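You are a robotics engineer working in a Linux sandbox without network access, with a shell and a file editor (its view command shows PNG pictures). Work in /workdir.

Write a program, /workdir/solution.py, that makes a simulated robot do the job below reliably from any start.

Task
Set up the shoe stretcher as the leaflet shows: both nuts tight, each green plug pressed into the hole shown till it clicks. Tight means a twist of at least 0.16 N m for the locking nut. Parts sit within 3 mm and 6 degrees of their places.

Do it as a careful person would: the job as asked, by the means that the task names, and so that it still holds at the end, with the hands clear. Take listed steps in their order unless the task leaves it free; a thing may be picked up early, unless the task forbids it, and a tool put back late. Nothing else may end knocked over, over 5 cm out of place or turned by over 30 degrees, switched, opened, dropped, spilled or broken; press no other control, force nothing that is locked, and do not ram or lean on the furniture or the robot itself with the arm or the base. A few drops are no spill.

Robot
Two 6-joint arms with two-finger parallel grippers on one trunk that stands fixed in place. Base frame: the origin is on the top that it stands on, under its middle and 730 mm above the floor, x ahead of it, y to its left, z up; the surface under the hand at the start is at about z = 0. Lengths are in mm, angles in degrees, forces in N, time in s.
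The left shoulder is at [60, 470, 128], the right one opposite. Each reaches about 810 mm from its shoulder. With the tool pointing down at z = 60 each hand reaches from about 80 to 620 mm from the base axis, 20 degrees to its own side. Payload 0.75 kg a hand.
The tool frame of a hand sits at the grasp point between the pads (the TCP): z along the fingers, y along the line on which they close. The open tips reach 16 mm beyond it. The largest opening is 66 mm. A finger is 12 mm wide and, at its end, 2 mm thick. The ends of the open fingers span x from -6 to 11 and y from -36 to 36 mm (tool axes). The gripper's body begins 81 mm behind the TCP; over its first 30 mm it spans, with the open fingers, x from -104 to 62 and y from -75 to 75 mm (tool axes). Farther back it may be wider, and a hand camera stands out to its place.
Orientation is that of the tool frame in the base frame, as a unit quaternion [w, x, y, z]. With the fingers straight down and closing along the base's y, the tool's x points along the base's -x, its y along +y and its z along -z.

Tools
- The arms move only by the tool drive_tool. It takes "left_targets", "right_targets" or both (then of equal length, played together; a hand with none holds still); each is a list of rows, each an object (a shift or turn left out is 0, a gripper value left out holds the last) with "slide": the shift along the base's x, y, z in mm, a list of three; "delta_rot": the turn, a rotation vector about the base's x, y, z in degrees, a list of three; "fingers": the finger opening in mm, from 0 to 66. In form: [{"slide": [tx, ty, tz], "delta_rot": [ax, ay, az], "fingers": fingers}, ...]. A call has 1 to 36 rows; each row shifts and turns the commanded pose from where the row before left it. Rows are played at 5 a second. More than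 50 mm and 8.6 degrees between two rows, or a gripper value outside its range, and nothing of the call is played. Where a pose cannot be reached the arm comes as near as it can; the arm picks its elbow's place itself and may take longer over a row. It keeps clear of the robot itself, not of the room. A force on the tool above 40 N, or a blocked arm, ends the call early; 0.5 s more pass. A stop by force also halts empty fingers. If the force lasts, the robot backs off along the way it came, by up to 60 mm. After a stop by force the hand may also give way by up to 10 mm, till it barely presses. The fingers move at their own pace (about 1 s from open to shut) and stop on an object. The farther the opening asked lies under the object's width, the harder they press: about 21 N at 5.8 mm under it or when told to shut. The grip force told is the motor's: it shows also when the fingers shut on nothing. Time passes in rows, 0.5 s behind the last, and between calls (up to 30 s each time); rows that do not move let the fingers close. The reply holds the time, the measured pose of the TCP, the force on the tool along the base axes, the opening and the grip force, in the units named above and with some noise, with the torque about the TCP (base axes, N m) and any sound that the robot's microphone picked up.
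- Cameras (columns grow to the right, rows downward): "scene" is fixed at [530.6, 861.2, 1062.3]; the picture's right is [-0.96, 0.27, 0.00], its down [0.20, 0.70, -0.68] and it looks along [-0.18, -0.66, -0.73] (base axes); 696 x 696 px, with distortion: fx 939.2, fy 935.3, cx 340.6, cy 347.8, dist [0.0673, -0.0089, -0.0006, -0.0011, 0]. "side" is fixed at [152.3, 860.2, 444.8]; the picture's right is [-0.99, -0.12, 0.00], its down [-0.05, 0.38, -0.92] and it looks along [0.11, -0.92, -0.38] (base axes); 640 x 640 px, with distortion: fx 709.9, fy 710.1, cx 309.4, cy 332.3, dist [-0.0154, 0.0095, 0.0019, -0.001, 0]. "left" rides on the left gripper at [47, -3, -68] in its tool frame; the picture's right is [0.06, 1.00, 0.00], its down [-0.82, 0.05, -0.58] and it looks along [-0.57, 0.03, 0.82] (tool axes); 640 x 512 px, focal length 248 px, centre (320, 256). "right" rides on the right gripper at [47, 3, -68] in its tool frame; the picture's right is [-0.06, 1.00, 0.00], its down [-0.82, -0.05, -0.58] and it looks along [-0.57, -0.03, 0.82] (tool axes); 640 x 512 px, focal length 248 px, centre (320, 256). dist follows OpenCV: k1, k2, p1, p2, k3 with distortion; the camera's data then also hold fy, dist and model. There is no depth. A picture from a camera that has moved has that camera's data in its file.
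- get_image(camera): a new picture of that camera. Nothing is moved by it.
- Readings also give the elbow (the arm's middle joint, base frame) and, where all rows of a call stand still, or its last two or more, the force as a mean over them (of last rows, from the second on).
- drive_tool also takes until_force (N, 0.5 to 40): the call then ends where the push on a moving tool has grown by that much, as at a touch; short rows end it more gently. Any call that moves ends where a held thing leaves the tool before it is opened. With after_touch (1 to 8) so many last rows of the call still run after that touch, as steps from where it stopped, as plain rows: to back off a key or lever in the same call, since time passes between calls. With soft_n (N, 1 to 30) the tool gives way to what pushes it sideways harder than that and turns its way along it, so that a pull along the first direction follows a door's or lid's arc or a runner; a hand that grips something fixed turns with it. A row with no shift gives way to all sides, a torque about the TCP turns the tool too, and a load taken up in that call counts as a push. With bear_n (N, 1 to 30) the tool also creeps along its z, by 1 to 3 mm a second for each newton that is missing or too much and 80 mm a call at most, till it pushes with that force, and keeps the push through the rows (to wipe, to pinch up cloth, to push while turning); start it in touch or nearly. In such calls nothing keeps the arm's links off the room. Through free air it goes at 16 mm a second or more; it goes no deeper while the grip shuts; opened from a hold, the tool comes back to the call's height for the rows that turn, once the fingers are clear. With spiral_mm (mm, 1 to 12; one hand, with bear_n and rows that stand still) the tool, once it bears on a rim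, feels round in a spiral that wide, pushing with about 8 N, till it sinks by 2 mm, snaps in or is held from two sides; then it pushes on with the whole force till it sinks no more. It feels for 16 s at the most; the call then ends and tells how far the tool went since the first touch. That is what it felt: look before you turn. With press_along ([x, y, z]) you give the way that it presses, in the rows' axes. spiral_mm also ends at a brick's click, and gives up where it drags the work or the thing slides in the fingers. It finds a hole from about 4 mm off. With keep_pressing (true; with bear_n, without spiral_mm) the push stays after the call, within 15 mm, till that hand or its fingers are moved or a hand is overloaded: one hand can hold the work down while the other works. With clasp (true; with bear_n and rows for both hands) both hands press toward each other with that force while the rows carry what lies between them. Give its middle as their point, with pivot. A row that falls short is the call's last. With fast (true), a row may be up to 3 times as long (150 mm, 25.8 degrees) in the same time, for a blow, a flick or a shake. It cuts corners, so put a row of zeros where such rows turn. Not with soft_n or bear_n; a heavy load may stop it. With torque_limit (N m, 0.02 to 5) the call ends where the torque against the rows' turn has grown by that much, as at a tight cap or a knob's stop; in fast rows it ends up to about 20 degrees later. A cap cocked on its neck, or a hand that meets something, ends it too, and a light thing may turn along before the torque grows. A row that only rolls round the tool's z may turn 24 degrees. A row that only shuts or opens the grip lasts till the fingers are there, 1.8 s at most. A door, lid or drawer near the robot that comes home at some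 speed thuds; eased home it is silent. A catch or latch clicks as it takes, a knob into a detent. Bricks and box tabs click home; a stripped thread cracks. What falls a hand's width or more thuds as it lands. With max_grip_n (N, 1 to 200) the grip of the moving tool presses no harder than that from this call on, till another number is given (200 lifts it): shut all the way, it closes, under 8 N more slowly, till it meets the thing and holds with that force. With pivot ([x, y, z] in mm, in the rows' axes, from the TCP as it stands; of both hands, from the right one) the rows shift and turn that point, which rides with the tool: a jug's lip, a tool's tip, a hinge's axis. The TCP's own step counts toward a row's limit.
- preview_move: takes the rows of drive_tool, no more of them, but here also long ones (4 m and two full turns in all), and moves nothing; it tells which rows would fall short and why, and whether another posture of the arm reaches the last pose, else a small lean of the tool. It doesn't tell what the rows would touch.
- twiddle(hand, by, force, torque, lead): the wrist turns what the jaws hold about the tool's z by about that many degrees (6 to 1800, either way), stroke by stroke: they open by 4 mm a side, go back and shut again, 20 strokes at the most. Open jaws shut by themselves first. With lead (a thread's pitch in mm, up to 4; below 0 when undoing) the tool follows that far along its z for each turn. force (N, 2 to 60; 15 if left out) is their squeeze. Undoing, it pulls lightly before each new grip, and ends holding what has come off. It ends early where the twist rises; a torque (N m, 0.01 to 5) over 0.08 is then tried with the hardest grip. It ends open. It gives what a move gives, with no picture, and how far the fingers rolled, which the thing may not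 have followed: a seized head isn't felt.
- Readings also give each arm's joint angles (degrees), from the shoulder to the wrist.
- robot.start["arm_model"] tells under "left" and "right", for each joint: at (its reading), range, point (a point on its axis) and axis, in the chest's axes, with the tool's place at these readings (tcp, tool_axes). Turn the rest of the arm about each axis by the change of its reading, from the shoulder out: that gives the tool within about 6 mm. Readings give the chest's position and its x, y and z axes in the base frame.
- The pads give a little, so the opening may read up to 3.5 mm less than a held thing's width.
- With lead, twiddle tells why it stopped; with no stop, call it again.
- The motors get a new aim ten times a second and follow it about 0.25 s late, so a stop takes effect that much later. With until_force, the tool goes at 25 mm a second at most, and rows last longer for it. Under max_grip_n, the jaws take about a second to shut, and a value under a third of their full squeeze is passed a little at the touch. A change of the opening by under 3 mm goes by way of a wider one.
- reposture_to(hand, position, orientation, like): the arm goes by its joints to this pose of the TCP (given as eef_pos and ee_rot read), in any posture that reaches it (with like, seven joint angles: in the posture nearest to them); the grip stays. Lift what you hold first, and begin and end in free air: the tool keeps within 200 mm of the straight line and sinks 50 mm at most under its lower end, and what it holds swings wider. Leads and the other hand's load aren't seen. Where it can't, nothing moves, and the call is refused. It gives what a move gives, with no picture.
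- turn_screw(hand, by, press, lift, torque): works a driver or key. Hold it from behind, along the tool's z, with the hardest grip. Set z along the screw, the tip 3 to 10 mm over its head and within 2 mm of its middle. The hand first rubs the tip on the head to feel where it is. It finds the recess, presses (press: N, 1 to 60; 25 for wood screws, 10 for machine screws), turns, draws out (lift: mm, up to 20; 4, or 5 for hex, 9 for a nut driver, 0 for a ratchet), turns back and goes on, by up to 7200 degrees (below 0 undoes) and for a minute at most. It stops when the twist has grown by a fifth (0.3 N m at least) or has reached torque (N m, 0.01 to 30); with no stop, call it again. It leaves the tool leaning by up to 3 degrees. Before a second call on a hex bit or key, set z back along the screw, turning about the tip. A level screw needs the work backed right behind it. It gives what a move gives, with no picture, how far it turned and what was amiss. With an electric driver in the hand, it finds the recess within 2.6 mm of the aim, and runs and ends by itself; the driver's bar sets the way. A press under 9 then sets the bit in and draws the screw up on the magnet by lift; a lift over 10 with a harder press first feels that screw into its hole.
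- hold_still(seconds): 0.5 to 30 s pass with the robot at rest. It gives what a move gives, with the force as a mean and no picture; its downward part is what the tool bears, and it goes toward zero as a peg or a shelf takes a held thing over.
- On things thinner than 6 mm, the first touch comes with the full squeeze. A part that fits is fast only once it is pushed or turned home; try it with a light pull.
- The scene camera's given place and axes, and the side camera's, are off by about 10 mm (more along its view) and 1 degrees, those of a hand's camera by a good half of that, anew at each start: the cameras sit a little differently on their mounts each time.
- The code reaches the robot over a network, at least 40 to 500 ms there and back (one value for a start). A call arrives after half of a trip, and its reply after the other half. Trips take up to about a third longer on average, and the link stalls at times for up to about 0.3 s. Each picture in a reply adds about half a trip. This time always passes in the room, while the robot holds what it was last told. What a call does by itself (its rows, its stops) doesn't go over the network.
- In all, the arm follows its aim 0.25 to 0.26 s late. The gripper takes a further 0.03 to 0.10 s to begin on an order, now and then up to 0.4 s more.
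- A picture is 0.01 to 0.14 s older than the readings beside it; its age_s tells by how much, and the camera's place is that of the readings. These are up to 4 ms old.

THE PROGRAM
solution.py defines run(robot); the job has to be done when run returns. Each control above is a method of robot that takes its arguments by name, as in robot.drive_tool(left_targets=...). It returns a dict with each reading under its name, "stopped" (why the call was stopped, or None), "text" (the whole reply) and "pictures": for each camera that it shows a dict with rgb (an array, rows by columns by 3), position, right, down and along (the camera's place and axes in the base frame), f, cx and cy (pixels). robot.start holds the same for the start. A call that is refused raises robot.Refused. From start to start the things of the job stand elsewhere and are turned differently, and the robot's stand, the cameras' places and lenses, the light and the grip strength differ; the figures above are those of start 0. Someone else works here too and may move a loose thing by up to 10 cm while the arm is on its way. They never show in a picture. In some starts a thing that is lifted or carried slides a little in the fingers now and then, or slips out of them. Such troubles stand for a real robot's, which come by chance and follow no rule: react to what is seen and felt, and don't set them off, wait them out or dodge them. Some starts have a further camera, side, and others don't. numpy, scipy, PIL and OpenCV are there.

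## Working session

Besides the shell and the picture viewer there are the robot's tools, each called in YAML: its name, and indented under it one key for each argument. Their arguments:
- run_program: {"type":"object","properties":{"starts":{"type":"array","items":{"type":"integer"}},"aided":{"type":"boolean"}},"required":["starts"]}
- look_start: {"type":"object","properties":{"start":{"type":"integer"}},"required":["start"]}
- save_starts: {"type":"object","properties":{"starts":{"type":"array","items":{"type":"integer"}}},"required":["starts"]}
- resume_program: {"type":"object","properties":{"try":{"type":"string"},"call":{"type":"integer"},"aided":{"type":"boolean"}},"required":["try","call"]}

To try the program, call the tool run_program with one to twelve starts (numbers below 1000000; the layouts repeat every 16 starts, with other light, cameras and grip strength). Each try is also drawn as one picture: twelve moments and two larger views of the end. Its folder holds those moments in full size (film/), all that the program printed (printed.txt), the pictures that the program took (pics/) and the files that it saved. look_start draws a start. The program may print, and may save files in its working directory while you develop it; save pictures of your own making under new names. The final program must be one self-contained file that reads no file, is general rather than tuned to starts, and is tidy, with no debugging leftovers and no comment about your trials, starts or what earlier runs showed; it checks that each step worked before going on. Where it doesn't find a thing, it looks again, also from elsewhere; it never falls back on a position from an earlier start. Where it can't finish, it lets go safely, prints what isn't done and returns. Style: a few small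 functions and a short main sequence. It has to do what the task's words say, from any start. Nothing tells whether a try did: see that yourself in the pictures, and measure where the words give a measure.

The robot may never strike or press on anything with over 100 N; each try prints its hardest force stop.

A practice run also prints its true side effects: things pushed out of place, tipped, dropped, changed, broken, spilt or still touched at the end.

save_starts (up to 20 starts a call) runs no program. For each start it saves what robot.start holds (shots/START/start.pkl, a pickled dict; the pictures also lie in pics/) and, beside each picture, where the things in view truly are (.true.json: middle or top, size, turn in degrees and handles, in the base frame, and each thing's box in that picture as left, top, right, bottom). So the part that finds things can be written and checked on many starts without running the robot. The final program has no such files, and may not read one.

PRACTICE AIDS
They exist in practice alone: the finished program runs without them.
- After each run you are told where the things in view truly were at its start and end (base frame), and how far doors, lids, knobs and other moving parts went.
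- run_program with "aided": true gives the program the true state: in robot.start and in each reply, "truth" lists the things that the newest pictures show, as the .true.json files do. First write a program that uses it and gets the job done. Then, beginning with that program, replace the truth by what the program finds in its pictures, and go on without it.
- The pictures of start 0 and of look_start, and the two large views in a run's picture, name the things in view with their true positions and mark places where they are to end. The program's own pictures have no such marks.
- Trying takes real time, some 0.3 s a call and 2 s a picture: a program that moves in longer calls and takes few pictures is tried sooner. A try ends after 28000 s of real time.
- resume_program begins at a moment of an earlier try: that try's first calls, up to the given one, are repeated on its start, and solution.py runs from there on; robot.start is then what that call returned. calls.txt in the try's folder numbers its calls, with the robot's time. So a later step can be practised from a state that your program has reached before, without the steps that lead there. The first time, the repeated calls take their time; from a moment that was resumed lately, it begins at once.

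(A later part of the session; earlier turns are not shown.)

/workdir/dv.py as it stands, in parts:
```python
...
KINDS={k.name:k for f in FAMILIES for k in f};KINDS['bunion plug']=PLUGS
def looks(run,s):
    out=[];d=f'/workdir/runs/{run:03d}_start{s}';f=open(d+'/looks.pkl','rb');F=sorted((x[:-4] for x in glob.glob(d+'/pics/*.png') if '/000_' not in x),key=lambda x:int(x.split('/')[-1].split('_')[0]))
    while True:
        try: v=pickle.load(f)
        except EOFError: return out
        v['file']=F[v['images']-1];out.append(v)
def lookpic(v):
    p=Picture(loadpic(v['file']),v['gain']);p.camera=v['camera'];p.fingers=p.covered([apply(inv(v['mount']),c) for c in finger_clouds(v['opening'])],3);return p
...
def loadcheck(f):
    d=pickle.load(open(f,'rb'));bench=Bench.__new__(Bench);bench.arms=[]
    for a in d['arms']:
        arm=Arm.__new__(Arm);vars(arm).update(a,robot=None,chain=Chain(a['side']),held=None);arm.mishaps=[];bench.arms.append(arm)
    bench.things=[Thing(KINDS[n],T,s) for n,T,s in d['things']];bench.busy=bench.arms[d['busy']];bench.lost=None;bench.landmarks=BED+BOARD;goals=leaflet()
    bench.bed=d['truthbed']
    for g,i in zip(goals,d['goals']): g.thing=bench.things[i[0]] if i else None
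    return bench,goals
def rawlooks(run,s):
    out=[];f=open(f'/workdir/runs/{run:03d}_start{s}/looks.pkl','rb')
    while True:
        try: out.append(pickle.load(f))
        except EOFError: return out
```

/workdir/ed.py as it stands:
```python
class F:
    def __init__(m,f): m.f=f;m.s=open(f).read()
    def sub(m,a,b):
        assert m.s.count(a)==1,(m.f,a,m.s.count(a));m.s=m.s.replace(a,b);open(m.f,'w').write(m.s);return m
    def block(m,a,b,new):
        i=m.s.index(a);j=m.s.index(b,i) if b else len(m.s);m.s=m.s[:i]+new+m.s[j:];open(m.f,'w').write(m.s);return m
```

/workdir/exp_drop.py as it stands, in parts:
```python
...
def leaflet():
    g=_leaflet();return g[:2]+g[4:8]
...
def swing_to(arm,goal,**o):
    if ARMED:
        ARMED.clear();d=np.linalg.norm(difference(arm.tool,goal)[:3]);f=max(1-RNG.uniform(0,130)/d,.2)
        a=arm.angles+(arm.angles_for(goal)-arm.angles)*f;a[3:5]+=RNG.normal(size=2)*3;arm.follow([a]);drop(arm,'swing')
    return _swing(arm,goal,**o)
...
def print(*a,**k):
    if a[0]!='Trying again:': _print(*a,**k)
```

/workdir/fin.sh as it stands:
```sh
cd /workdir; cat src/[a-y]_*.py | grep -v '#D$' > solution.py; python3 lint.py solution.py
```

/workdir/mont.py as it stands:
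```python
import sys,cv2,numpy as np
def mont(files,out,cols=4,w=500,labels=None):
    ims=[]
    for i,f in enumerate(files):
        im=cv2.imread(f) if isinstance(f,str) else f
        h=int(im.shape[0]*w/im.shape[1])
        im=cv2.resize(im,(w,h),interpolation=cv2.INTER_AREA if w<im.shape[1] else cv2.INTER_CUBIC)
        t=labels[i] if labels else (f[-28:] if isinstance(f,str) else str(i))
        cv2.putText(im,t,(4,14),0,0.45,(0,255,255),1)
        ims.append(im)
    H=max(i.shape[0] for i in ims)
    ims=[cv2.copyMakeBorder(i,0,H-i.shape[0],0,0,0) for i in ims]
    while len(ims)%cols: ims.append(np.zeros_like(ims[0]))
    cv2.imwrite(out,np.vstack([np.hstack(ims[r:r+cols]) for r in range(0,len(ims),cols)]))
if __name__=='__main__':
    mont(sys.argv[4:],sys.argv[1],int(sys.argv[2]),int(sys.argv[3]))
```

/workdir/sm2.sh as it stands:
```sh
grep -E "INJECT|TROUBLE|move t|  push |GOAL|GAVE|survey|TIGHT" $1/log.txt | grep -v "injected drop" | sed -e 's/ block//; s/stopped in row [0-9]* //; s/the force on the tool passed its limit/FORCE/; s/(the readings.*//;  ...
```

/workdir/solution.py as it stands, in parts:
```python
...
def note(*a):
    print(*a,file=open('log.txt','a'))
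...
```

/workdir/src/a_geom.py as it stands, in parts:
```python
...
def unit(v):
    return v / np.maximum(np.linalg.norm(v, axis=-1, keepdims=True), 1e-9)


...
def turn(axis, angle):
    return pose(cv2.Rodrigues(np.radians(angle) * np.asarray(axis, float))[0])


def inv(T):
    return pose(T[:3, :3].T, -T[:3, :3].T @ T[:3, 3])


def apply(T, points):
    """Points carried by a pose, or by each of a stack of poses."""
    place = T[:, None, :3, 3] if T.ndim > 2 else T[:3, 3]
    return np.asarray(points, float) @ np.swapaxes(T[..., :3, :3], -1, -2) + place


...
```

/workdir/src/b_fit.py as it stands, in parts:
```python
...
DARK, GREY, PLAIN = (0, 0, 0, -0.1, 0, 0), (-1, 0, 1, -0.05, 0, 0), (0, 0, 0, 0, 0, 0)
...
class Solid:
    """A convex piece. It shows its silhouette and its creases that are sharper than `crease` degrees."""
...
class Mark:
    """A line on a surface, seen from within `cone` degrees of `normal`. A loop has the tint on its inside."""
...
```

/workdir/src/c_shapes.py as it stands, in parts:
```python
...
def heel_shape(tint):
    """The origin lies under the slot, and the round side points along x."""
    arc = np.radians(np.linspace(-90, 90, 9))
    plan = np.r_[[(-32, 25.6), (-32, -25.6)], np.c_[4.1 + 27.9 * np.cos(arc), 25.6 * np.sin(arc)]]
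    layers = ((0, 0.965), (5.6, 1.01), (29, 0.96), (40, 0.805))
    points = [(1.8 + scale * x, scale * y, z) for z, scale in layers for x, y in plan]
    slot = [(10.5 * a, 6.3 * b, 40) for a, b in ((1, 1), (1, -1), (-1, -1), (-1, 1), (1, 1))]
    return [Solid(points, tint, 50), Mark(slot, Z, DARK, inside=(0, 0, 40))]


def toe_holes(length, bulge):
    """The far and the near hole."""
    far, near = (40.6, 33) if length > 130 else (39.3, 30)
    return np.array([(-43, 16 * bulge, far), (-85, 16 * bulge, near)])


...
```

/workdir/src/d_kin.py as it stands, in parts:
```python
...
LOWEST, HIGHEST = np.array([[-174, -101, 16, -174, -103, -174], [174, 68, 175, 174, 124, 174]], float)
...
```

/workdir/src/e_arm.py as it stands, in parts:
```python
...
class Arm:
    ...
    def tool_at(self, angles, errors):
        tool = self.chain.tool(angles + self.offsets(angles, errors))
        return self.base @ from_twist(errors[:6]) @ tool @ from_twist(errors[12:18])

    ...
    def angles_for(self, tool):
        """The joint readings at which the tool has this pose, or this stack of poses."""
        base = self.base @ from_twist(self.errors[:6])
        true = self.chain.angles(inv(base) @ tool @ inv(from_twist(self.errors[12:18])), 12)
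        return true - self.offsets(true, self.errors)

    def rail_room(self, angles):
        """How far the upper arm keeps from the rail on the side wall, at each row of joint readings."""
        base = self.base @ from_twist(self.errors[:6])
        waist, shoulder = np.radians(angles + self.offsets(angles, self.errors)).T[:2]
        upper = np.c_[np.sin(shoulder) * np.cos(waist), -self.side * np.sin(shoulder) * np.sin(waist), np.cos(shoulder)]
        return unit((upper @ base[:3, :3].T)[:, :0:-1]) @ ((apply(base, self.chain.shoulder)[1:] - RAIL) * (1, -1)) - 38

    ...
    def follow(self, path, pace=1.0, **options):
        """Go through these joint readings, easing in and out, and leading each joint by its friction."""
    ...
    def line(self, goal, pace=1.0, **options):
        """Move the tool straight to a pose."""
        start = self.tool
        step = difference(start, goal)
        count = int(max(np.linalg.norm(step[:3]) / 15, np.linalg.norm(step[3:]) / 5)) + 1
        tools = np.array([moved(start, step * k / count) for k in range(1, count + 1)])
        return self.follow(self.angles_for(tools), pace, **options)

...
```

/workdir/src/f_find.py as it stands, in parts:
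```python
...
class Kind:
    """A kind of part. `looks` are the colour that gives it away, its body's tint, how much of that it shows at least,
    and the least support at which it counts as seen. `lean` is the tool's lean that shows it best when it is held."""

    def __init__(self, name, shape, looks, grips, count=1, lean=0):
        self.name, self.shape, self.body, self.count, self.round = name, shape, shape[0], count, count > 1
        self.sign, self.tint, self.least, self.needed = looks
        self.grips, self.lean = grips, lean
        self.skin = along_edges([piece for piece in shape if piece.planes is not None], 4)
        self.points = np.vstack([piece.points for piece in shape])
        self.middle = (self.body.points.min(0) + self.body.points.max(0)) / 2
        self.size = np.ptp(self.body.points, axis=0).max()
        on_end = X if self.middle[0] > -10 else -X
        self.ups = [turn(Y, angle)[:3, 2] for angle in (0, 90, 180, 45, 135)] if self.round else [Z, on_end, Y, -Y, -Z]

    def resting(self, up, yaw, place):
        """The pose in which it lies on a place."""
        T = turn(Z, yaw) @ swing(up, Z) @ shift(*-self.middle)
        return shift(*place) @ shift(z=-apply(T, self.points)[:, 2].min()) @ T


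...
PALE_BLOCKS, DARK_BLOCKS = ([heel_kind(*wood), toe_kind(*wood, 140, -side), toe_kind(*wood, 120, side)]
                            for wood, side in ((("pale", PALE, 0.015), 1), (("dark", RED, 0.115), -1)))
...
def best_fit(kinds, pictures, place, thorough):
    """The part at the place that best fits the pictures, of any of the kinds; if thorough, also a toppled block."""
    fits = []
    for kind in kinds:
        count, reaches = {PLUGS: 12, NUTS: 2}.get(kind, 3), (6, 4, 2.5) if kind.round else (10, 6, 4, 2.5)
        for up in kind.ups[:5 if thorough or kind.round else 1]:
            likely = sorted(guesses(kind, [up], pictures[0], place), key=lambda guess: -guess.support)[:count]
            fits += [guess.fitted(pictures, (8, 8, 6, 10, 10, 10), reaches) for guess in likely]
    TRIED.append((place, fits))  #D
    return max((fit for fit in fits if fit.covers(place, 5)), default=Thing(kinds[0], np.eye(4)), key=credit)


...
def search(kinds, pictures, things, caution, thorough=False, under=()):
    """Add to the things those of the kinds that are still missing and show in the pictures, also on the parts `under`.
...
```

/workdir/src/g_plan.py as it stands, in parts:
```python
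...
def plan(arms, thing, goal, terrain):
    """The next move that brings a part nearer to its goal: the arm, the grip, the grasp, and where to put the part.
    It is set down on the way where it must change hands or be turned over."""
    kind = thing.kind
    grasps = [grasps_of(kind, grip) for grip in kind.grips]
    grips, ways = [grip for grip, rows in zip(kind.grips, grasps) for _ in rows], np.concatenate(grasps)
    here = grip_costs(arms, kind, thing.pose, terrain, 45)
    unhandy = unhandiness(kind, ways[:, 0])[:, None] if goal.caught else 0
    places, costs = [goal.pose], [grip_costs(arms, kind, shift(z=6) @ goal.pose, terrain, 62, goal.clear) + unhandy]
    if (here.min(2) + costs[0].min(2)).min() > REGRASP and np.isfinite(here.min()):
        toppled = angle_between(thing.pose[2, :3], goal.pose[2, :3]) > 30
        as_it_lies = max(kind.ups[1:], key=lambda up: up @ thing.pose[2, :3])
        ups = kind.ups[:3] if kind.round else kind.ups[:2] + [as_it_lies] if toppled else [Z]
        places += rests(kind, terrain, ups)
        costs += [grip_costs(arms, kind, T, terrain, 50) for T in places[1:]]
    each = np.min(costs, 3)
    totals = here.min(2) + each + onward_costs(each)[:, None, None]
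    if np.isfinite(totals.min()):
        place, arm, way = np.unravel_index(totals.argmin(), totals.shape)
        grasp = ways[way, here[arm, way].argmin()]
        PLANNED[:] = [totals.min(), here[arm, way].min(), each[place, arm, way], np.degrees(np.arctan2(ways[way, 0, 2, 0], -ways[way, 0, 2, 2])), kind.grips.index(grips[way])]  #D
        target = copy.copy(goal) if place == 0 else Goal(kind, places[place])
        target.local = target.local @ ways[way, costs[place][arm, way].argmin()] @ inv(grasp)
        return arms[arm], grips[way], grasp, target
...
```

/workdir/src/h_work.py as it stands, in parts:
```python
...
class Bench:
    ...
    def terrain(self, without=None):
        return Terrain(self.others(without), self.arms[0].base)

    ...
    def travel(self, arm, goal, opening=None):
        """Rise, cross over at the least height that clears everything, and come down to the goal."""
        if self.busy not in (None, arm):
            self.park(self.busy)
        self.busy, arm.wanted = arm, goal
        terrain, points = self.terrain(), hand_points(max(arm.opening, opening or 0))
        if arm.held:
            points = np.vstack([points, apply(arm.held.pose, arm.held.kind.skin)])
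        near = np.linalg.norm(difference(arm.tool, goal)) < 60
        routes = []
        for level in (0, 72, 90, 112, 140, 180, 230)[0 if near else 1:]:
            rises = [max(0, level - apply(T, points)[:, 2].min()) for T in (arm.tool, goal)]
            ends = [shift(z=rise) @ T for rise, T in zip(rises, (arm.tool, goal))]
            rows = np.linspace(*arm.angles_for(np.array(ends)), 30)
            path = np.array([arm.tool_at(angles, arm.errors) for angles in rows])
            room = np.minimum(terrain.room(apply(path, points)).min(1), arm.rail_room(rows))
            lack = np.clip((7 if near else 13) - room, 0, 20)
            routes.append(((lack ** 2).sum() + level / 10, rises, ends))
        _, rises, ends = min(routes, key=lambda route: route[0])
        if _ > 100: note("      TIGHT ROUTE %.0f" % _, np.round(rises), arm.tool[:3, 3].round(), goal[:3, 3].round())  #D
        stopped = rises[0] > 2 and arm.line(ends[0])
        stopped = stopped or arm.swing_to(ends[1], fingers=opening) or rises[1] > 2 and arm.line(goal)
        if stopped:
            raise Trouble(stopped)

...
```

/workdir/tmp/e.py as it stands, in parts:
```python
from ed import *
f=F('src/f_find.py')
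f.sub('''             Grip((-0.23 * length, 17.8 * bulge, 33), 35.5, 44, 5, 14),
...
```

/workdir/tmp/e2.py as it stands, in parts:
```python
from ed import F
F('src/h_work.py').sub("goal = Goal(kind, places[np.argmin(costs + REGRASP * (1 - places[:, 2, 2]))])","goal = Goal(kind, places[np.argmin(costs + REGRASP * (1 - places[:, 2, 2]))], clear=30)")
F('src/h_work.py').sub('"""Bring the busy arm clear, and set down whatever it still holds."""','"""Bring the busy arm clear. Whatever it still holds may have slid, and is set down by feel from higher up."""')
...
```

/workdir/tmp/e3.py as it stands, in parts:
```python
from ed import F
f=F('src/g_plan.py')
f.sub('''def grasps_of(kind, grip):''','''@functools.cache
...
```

```bash
cd /workdir && cat src/d_kin.py; grep -n "class Mark" -A22 src/b_fit.py; grep -h "held thing left" runs/041*/printed.txt runs/038*/printed.txt | cut -c1-60; sh sm2.sh runs/043_start171 110 | grep -v "\[\]\|TROUBLE the pale heel cannot" | sed -n 25,36p
```

```text
# ---------------------------------------------------------------- the arms' joints

UPPER_ARM, FOREARM, HAND = np.array([59.55, 0, 300]), 300.0, 199.7
LOWEST, HIGHEST = np.array([[-174, -101, 16, -174, -103, -174], [174, 68, 175, 174, 124, 174]], float)


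class Chain:
    """The six joints of one arm: waist, shoulder, elbow, forearm roll, wrist pitch and wrist roll."""

    def __init__(self, side):
        self.side, self.shoulder = side, np.array([60, 470.0 * side, 128])
        self.axes = np.array([-side * Z, Y, Y, -side * Z, Y, -side * Z])
        self.links = np.array([self.shoulder, (0, 0, 0), UPPER_ARM, FOREARM * Z, (0, 0, 0), (0, 0, 0)])

    def tool(self, angles):
        steps = [shift(*link) @ turn(axis, angle) for link, axis, angle in zip(self.links, self.axes, angles)]
        return functools.reduce(np.matmul, steps) @ shift(z=HAND)

    def angles(self, tool, least_bend=0):
        """The joint angles that come nearest to a pose, or to a stack of poses, with the elbow up."""
        x, y, z = np.moveaxis(tool[..., :3, 3] - HAND * tool[..., :3, 2] - self.shoulder, -1, 0)
        upper, crook = np.linalg.norm(UPPER_ARM), np.arctan2(UPPER_ARM[0], UPPER_ARM[2])
        stretch = (x * x + y * y + z * z - upper ** 2 - FOREARM ** 2) / (2 * upper * FOREARM)
        bend = np.arccos(np.clip(stretch, -1, np.cos(np.radians(least_bend))))
        waist, elbow = np.arctan2(y, x), bend + crook
        fold = np.arctan2(FOREARM * np.sin(bend), upper + FOREARM * np.cos(bend))
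        shoulder = np.arctan2(np.hypot(x, y), z) - crook - fold
        forearm = Rotation.from_euler("ZY", np.stack([waist, shoulder + elbow], -1)).as_matrix()
        wrist = np.swapaxes(forearm, -1, -2) @ tool[..., :3, :3]
        roll, spin = np.arctan2(wrist[..., 1, 2], wrist[..., 0, 2]), np.arctan2(wrist[..., 2, 1], -wrist[..., 2, 0])
        pitch = np.arccos(np.clip(wrist[..., 2, 2], -1, 1))
        return np.degrees(np.stack([waist, shoulder, elbow, roll, pitch, spin], -1)) * self.axes.sum(1)
33:class Mark:
34-    """A line on a surface, seen from within `cone` degrees of `normal`. A loop has the tint on its inside."""
35-    planes = None
36-
37-    def __init__(self, points, normal, tint=PLAIN, cone=80, inside=None):
38-        self.points = np.asarray(points, float)
39-        self.ends = np.stack([self.points[:-1], self.points[1:]], 1)
40-        self.outward = self.ends.mean(1) - (self.points.mean(0) if inside is None else inside)
41-        self.normal, self.tint, self.least = unit(np.asarray(normal, float)), tint, np.cos(np.radians(cone))
42-
43-    def edges(self, eye):
44-        seen = unit(eye - self.ends[:, 0]) @ self.normal > self.least
45-        return self.ends[seen], self.outward[seen], np.tile(self.tint, (seen.sum(), 1))
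46-
47-
48-def hidden(planes, eye, points, margin):
49-    """Which points lie in or behind a convex piece that is grown by the margin."""
50-    at_eye = planes[:, :3] @ eye + planes[:, 3] - margin
51-    at_point = points @ planes[:, :3].T + planes[:, 3] - margin
52-    with np.errstate(divide="ignore", invalid="ignore"):
53-        crossing = at_eye / (at_eye - at_point)
54-    enter = np.where(at_eye > 0, np.where(at_point < 0, crossing, 9), 0).max(1)
55-    leave = np.where((at_eye <= 0) & (at_point > 0), crossing, 1).min(1)
Trying again: stopped in row 12 (left hand): the held thing 
Trying again: stopped in row 8 (left hand): the held thing l
Trying again: stopped in row 21 (right hand): the held thing
Trying again: stopped in row 11 (left hand): the held thing 
TROUBLE the pale heel is not where it was
survey 2 [('pale heel', 183, 182, 25, 97, 0.75)]
push pale heel left 55.3 [181. 182. 28.] [ -3. -36. 0.] z [-0. -0.07 -1. ] y [-1. 0. 0.]
survey 2 [('pale heel', -110, -287, 50, 79, 0.6)]
TROUBLE the pale heel is not where it was
survey 0 [('dark heel', 62, -355, 31, 1, 0.87), ('short dark toe block', 39, -267, 38, 0, 0.97), ('long dark 
move t2001 pale heel left [ 6.8 0.6 6.2 15. 0. ] [ 59. 660. 20.] -> [95. 72. 40.] tilt 4
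TROUBLE the pale heel is not where it was
survey 0 [('dark heel', 62, -355, 31, 1, 0.87), ('short dark toe block', 39, -267, 38, 0, 0.97), ('long dark 
survey 1 [('dark heel', 62, -355, 31, 1, 0.87), ('short dark toe block', 39, -267, 38, 0, 0.97), ('long dark 
survey 0 [('dark heel', 62, -355, 31, 1, 0.87), ('short dark toe block', 39, -267, 38, 0, 0.97), ('long dark 
survey 1 [('dark heel', 62, -355, 31, 1, 0.87), ('short dark toe block', 39, -267, 38, 0, 0.97), ('long dark 
```

```bash
cd /workdir && diff -rq src src_bak18; cat > tmp/e4.py <<'E'
from ed import F
f=F('src/h_work.py')
f.sub('''        """Rise, cross over at the least height that clears everything, and come down to the goal."""''','''        """Rise, cross over at the least height that clears everything, and come down to the goal.
        The arm swings by its joints, but it does not swing out toward the leaflet."""''')
f.sub('''            room = np.minimum(terrain.room(apply(path, points)).min(1), arm.rail_room(rows))
''','''            path[:, 0, 3] = np.minimum(path[:, 0, 3], max(0, *path[[0, -1], 0, 3]))
            rows[1:-1] = arm.angles_for(path[1:-1])
            room = np.minimum(terrain.room(apply(path, points)).min(1), arm.rail_room(rows))
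''')
f.sub("level / 10, rises, ends))","level / 10, rises, ends[0], rows))")
f.sub("_, rises, ends = min(routes","_, rises, risen, rows = min(routes")
f.sub("arm.line(ends[0])","arm.line(risen)")
f.sub("arm.swing_to(ends[1], fingers=opening)","arm.follow(rows[6::6], fingers=opening)")
f.sub("np.array(ends)), 30)","np.array(ends)), 31)")
f=F('src/c_shapes.py')
f.block("    slot = [(10.5","\n\ndef toe_holes",'''    slot = np.array([(10.5 * a, 6.3 * b, 0) for a, b in ((1, 1), (1, -1), (-1, -1), (-1, 1), (1, 1))])
    return [Solid(points, tint, 50), Mark(slot + 40 * Z, Z, DARK), Mark(slot, -Z, DARK)]
''')
E
python3 tmp/e4.py; cat > t107.py <<'E'
from dv import *
# deviation of the clamped route from the joint swing, over many pairs of real poses
bench,goals=loadcheck('runs/043_start171/check45.pkl') if os.path.exists('runs/043_start171/check45.pkl') else loadcheck(sorted(glob.glob('runs/043_start171/check*.pkl'))[0])
rng=np.random.default_rng(0);L=rawlooks(43,171)+rawlooks(43,168)+rawlooks(40,143)+rawlooks(40,147)
for arm in bench.arms:
    A=np.array([v['angles'] for v in L if v['hand']==arm.name]);R=[]
    print(arm.name,A.min(0).round(),A.max(0).round())
    for _ in range(500):
        a,b=A[rng.integers(len(A),size=2)];rows=np.linspace(a,b,31);path=np.array([arm.tool_at(r,arm.errors) for r in rows]);x=path[:,0,3].copy()
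        back=abs(arm.angles_for(path)-rows).max()
        path[:,0,3]=np.minimum(x,max(0,*x[[0,-1]]));new=arm.angles_for(path)
        R.append([back,(x-path[:,0,3]).max(),abs(new-rows).max(),max((LOWEST-new).max(),(new-HIGHEST).max()),new[:,4].min()])
    print(np.percentile(R,[0,50,90,100],axis=0).round(2))
E
python3 t107.py
```

```text
left [ -26.  -31.   26.  -62.   41. -158.] [ 84.  51. 142.  71. 109. 160.]
[[  0.     0.     0.   -54.12  41.28]
 [  0.     0.     0.   -20.2   77.75]
 [  0.    12.87   3.9  -16.71  97.7 ]
 [  0.    73.06  20.63  -9.54 108.31]]
right [ -19.  -37.   30.  -74.   36. -162.] [ 91.  52. 153.  75. 110. 143.]
[[  0.     0.     0.   -55.7   36.35]
 [  0.     0.     0.   -19.72  77.6 ]
 [  0.    15.56   4.01 -15.42 101.57]
 [  0.   106.45  25.31 -12.   108.53]]
```

```bash
cd /workdir && cat > t108.py <<'E'
from dv import *
run,s=int(sys.argv[1]),int(sys.argv[2]);L=looks(run,s);k=KINDS['pale heel block']
C=sorted((int(f.split('check')[-1][:-4]),f) for f in glob.glob(f'runs/{run:03d}_start{s}/check*.pkl'));n=0
for (a,f),(b,_) in zip(C,C[1:]):
    V=[v for v in L if a<v['call']<=b]
    bench,goals=loadcheck(f)
    if any(t.kind is k for t in bench.things) or len(V)<2: continue
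    t=[t for v in V for t in v['truth'] or [] if t['name']==k.name][0];c=apply(inv(V[0]['bed']),t['centre']);P=[lookpic(v) for v in V];out=[]
    for shape in (k.shape[:2],k.shape):
        full=k.shape;k.shape=shape
        for m in (2,12,22):
            if m>2 and len(P)<m-6: break
            th=list(bench.things);search(PALE_BLOCKS,P[:m],th,0,True);F=[x for x in th if x.kind is k]
            out.append('%d:'%m+(' d%.0f t%.0f s%.2f'%(np.linalg.norm(F[0].middle-c),F[0].tilt,F[0].support) if F else ' -'))
        k.shape=full;out.append('|')
    print(s,a,c.round(),t['tilt'],' '.join(out),flush=True);n+=1
    if n>7: break
E
(timeout 500 python3 t108.py 43 171 > o0.txt 2>&1 & timeout 500 python3 t108.py 42 165 > o1.txt 2>&1; wait); cat o0.txt o1.txt | cut -c1-200
```

```text
171 59 [178. 139.  30.] 145 2: d7 t165 s0.70 12: d6 t164 s0.70 22: d7 t165 s0.70 | 2: d164 t118 s0.71 12: d6 t159 s0.65 22: d6 t159 s0.65 |
171 103 [178. 139.  30.] 145 2: d318 t5 s0.74 12: d690 t90 s0.63 22: d14 t167 s0.64 | 2: d318 t5 s0.74 12: d690 t90 s0.63 22: d690 t90 s0.63 |
171 153 [178. 139.  30.] 145 2: d471 t85 s0.75 12: d9 t164 s0.69 22: d9 t164 s0.69 | 2: d471 t85 s0.75 12: d638 t85 s0.64 22: d2 t97 s0.63 |
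171 201 [178. 139.  30.] 145 2: d235 t117 s0.91 12: - 22: - | 2: d235 t117 s0.91 12: - 22: - |
171 242 [178. 139.  30.] 145 2: d6 t165 s0.80 12: d7 t167 s0.67 22: d6 t164 s0.70 | 2: d9 t164 s0.72 12: d11 t163 s0.60 22: d3 t158 s0.64 |
165 62 [178. 222.  26.] 161 2: d4 t96 s0.62 12: d2 t16 s0.64 22: d2 t16 s0.64 | 2: - 12: d1 t160 s0.86 22: d1 t160 s0.86 |
165 106 [178. 222.  26.] 161 2: d1 t160 s0.81 | 2: d1 t160 s0.86 |
165 135 [177. 182.  26.] 161 2: - 12: d5 t11 s0.66 22: d1 t161 s0.88 | 2: d1 t160 s0.88 12: d1 t161 s0.91 22: d1 t161 s0.91 |
165 235 [177. 196.  26.] 162 2: d226 t163 s0.61 12: d0 t161 s0.85 | 2: d1 t161 s0.88 12: d0 t161 s0.88 |
165 287 [177. 171.  26.] 161 2: d206 t156 s0.75 12: d553 t95 s0.64 22: d0 t170 s0.62 | 2: d1 t160 s0.88 12: d1 t161 s0.85 22: d1 t161 s0.85 |
165 390 [178. 196.  26.] 162 2: d260 t170 s0.64 12: d475 t3 s0.62 22: d2 t176 s0.65 | 2: d1 t161 s0.88 12: d1 t161 s0.88 22: d1 t161 s0.89 |
```

```bash
cd /workdir && cat > tmp/e5.py <<'E'
from ed import F
f=F('src/f_find.py')
f.sub('''        on_end = X if self.middle[0] > -10 else -X
        self.ups = [turn(Y, angle)[:3, 2] for angle in (0, 90, 180, 45, 135)] if self.round else [Z, on_end, Y, -Y, -Z]
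''','''        if self.round:
            self.ups = [Z, X, -Z, unit(X + Z), unit(X - Z)]
        else:
            self.ups = [Z, X if self.middle[0] > -10 else -X, Y, -Y, -Z, *unit(np.array([Y + Z, Z - Y, Y - Z, -Y - Z]))]
''')
f.sub("for up in kind.ups[:5 if thorough or kind.round else 1]:","for up in kind.ups if thorough or kind.round else [Z]:")
f.sub('''`lean` is the tool's lean that shows it best when it is held."""''','''`lean` is the tool's lean that shows it best when it is held.
    `ups` are the axes that may point up when it lies about: the steady ways first, then the leaning ones."""''')
F('src/g_plan.py').sub("kind.ups[1:], key","kind.ups[1:5], key")
F('t108.py').sub("for shape in (k.shape[:2],k.shape):","for shape in (k.shape,):")
E
python3 tmp/e5.py; time (timeout 500 python3 t108.py 43 171 > o0.txt 2>&1 & timeout 500 python3 t108.py 42 165 > o1.txt 2>&1; wait); cat o0.txt o1.txt | cut -c1-200
```

```text
171 59 [178. 139.  30.] 145 2: d320 t46 s0.83 12: d16 t124 s0.67 22: d16 t124 s0.67 |
171 103 [178. 139.  30.] 145 2: d312 t55 s0.91 12: d661 t136 s0.64 22: d661 t136 s0.64 |
171 153 [178. 139.  30.] 145 2: d471 t85 s0.75 12: d17 t125 s0.75 22: d17 t125 s0.75 |
171 201 [178. 139.  30.] 145 2: d275 t61 s1.00 12: d16 t52 s0.65 22: d12 t125 s0.62 |
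171 242 [178. 139.  30.] 145 2: d10 t58 s0.77 12: d3 t144 s0.70 22: d10 t57 s0.67 |
171 310 [178. 139.  30.] 145 2: d327 t102 s0.84 12: - 22: d1 t146 s0.84 |
165 62 [178. 222.  26.] 161 2: d220 t43 s0.70 12: d1 t160 s0.86 22: d1 t160 s0.86 |
165 106 [178. 222.  26.] 161 2: d1 t160 s0.86 |
165 135 [177. 182.  26.] 161 2: d1 t160 s0.88 12: d1 t161 s0.91 22: d1 t161 s0.91 |
165 235 [177. 196.  26.] 162 2: d1 t161 s0.88 12: d0 t161 s0.88 |
165 287 [177. 171.  26.] 161 2: d1 t160 s0.88 12: d1 t161 s0.85 22: d1 t161 s0.85 |
165 390 [178. 196.  26.] 162 2: d1 t161 s0.88 12: d1 t161 s0.88 22: d1 t161 s0.89 |
real	8m20.014s
user	10m14.980s
sys	0m0.383s
```

```bash
cd /workdir && cp src_bak18/f_find.py src/f_find.py && cp src_bak18/g_plan.py src/g_plan.py && diff -r src_bak18 src; sh fin.sh; grep -c "#D\|note(" solution.py; cp solution.py tmp/final_v3.py; cp -r src src_bak19
```

```text
diff -r src_bak18/c_shapes.py src/c_shapes.py
62,63c62,63
<     slot = [(10.5 * a, 6.3 * b, 40) for a, b in ((1, 1), (1, -1), (-1, -1), (-1, 1), (1, 1))]
<     return [Solid(points, tint, 50), Mark(slot, Z, DARK, inside=(0, 0, 40))]
---
>     slot = np.array([(10.5 * a, 6.3 * b, 0) for a, b in ((1, 1), (1, -1), (-1, -1), (-1, 1), (1, 1))])
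>     return [Solid(points, tint, 50), Mark(slot + 40 * Z, Z, DARK), Mark(slot, -Z, DARK)]
diff -r src_bak18/h_work.py src/h_work.py
31c31,32
<         """Rise, cross over at the least height that clears everything, and come down to the goal."""
---
>         """Rise, cross over at the least height that clears everything, and come down to the goal.
>         The arm swings by its joints, but it does not swing out toward the leaflet."""
43c44
<             rows = np.linspace(*arm.angles_for(np.array(ends)), 30)
---
>             rows = np.linspace(*arm.angles_for(np.array(ends)), 31)
44a46,47
>             path[:, 0, 3] = np.minimum(path[:, 0, 3], max(0, *path[[0, -1], 0, 3]))
>             rows[1:-1] = arm.angles_for(path[1:-1])
47,48c50,51
<             routes.append(((lack ** 2).sum() + level / 10, rises, ends))
<         _, rises, ends = min(routes, key=lambda route: route[0])
---
>             routes.append(((lack ** 2).sum() + level / 10, rises, ends[0], rows))
>         _, rises, risen, rows = min(routes, key=lambda route: route[0])
50,51c53,54
<         stopped = rises[0] > 2 and arm.line(ends[0])
<         stopped = stopped or arm.swing_to(ends[1], fingers=opening) or rises[1] > 2 and arm.line(goal)
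---
>         stopped = rises[0] > 2 and arm.line(risen)
>         stopped = stopped or arm.follow(rows[6::6], fingers=opening) or rises[1] > 2 and arm.line(goal)
unused globals ['run']
unused attrs []
unused methods []
strain long 30
1689 lines; over 120: 0 max 120
0
```

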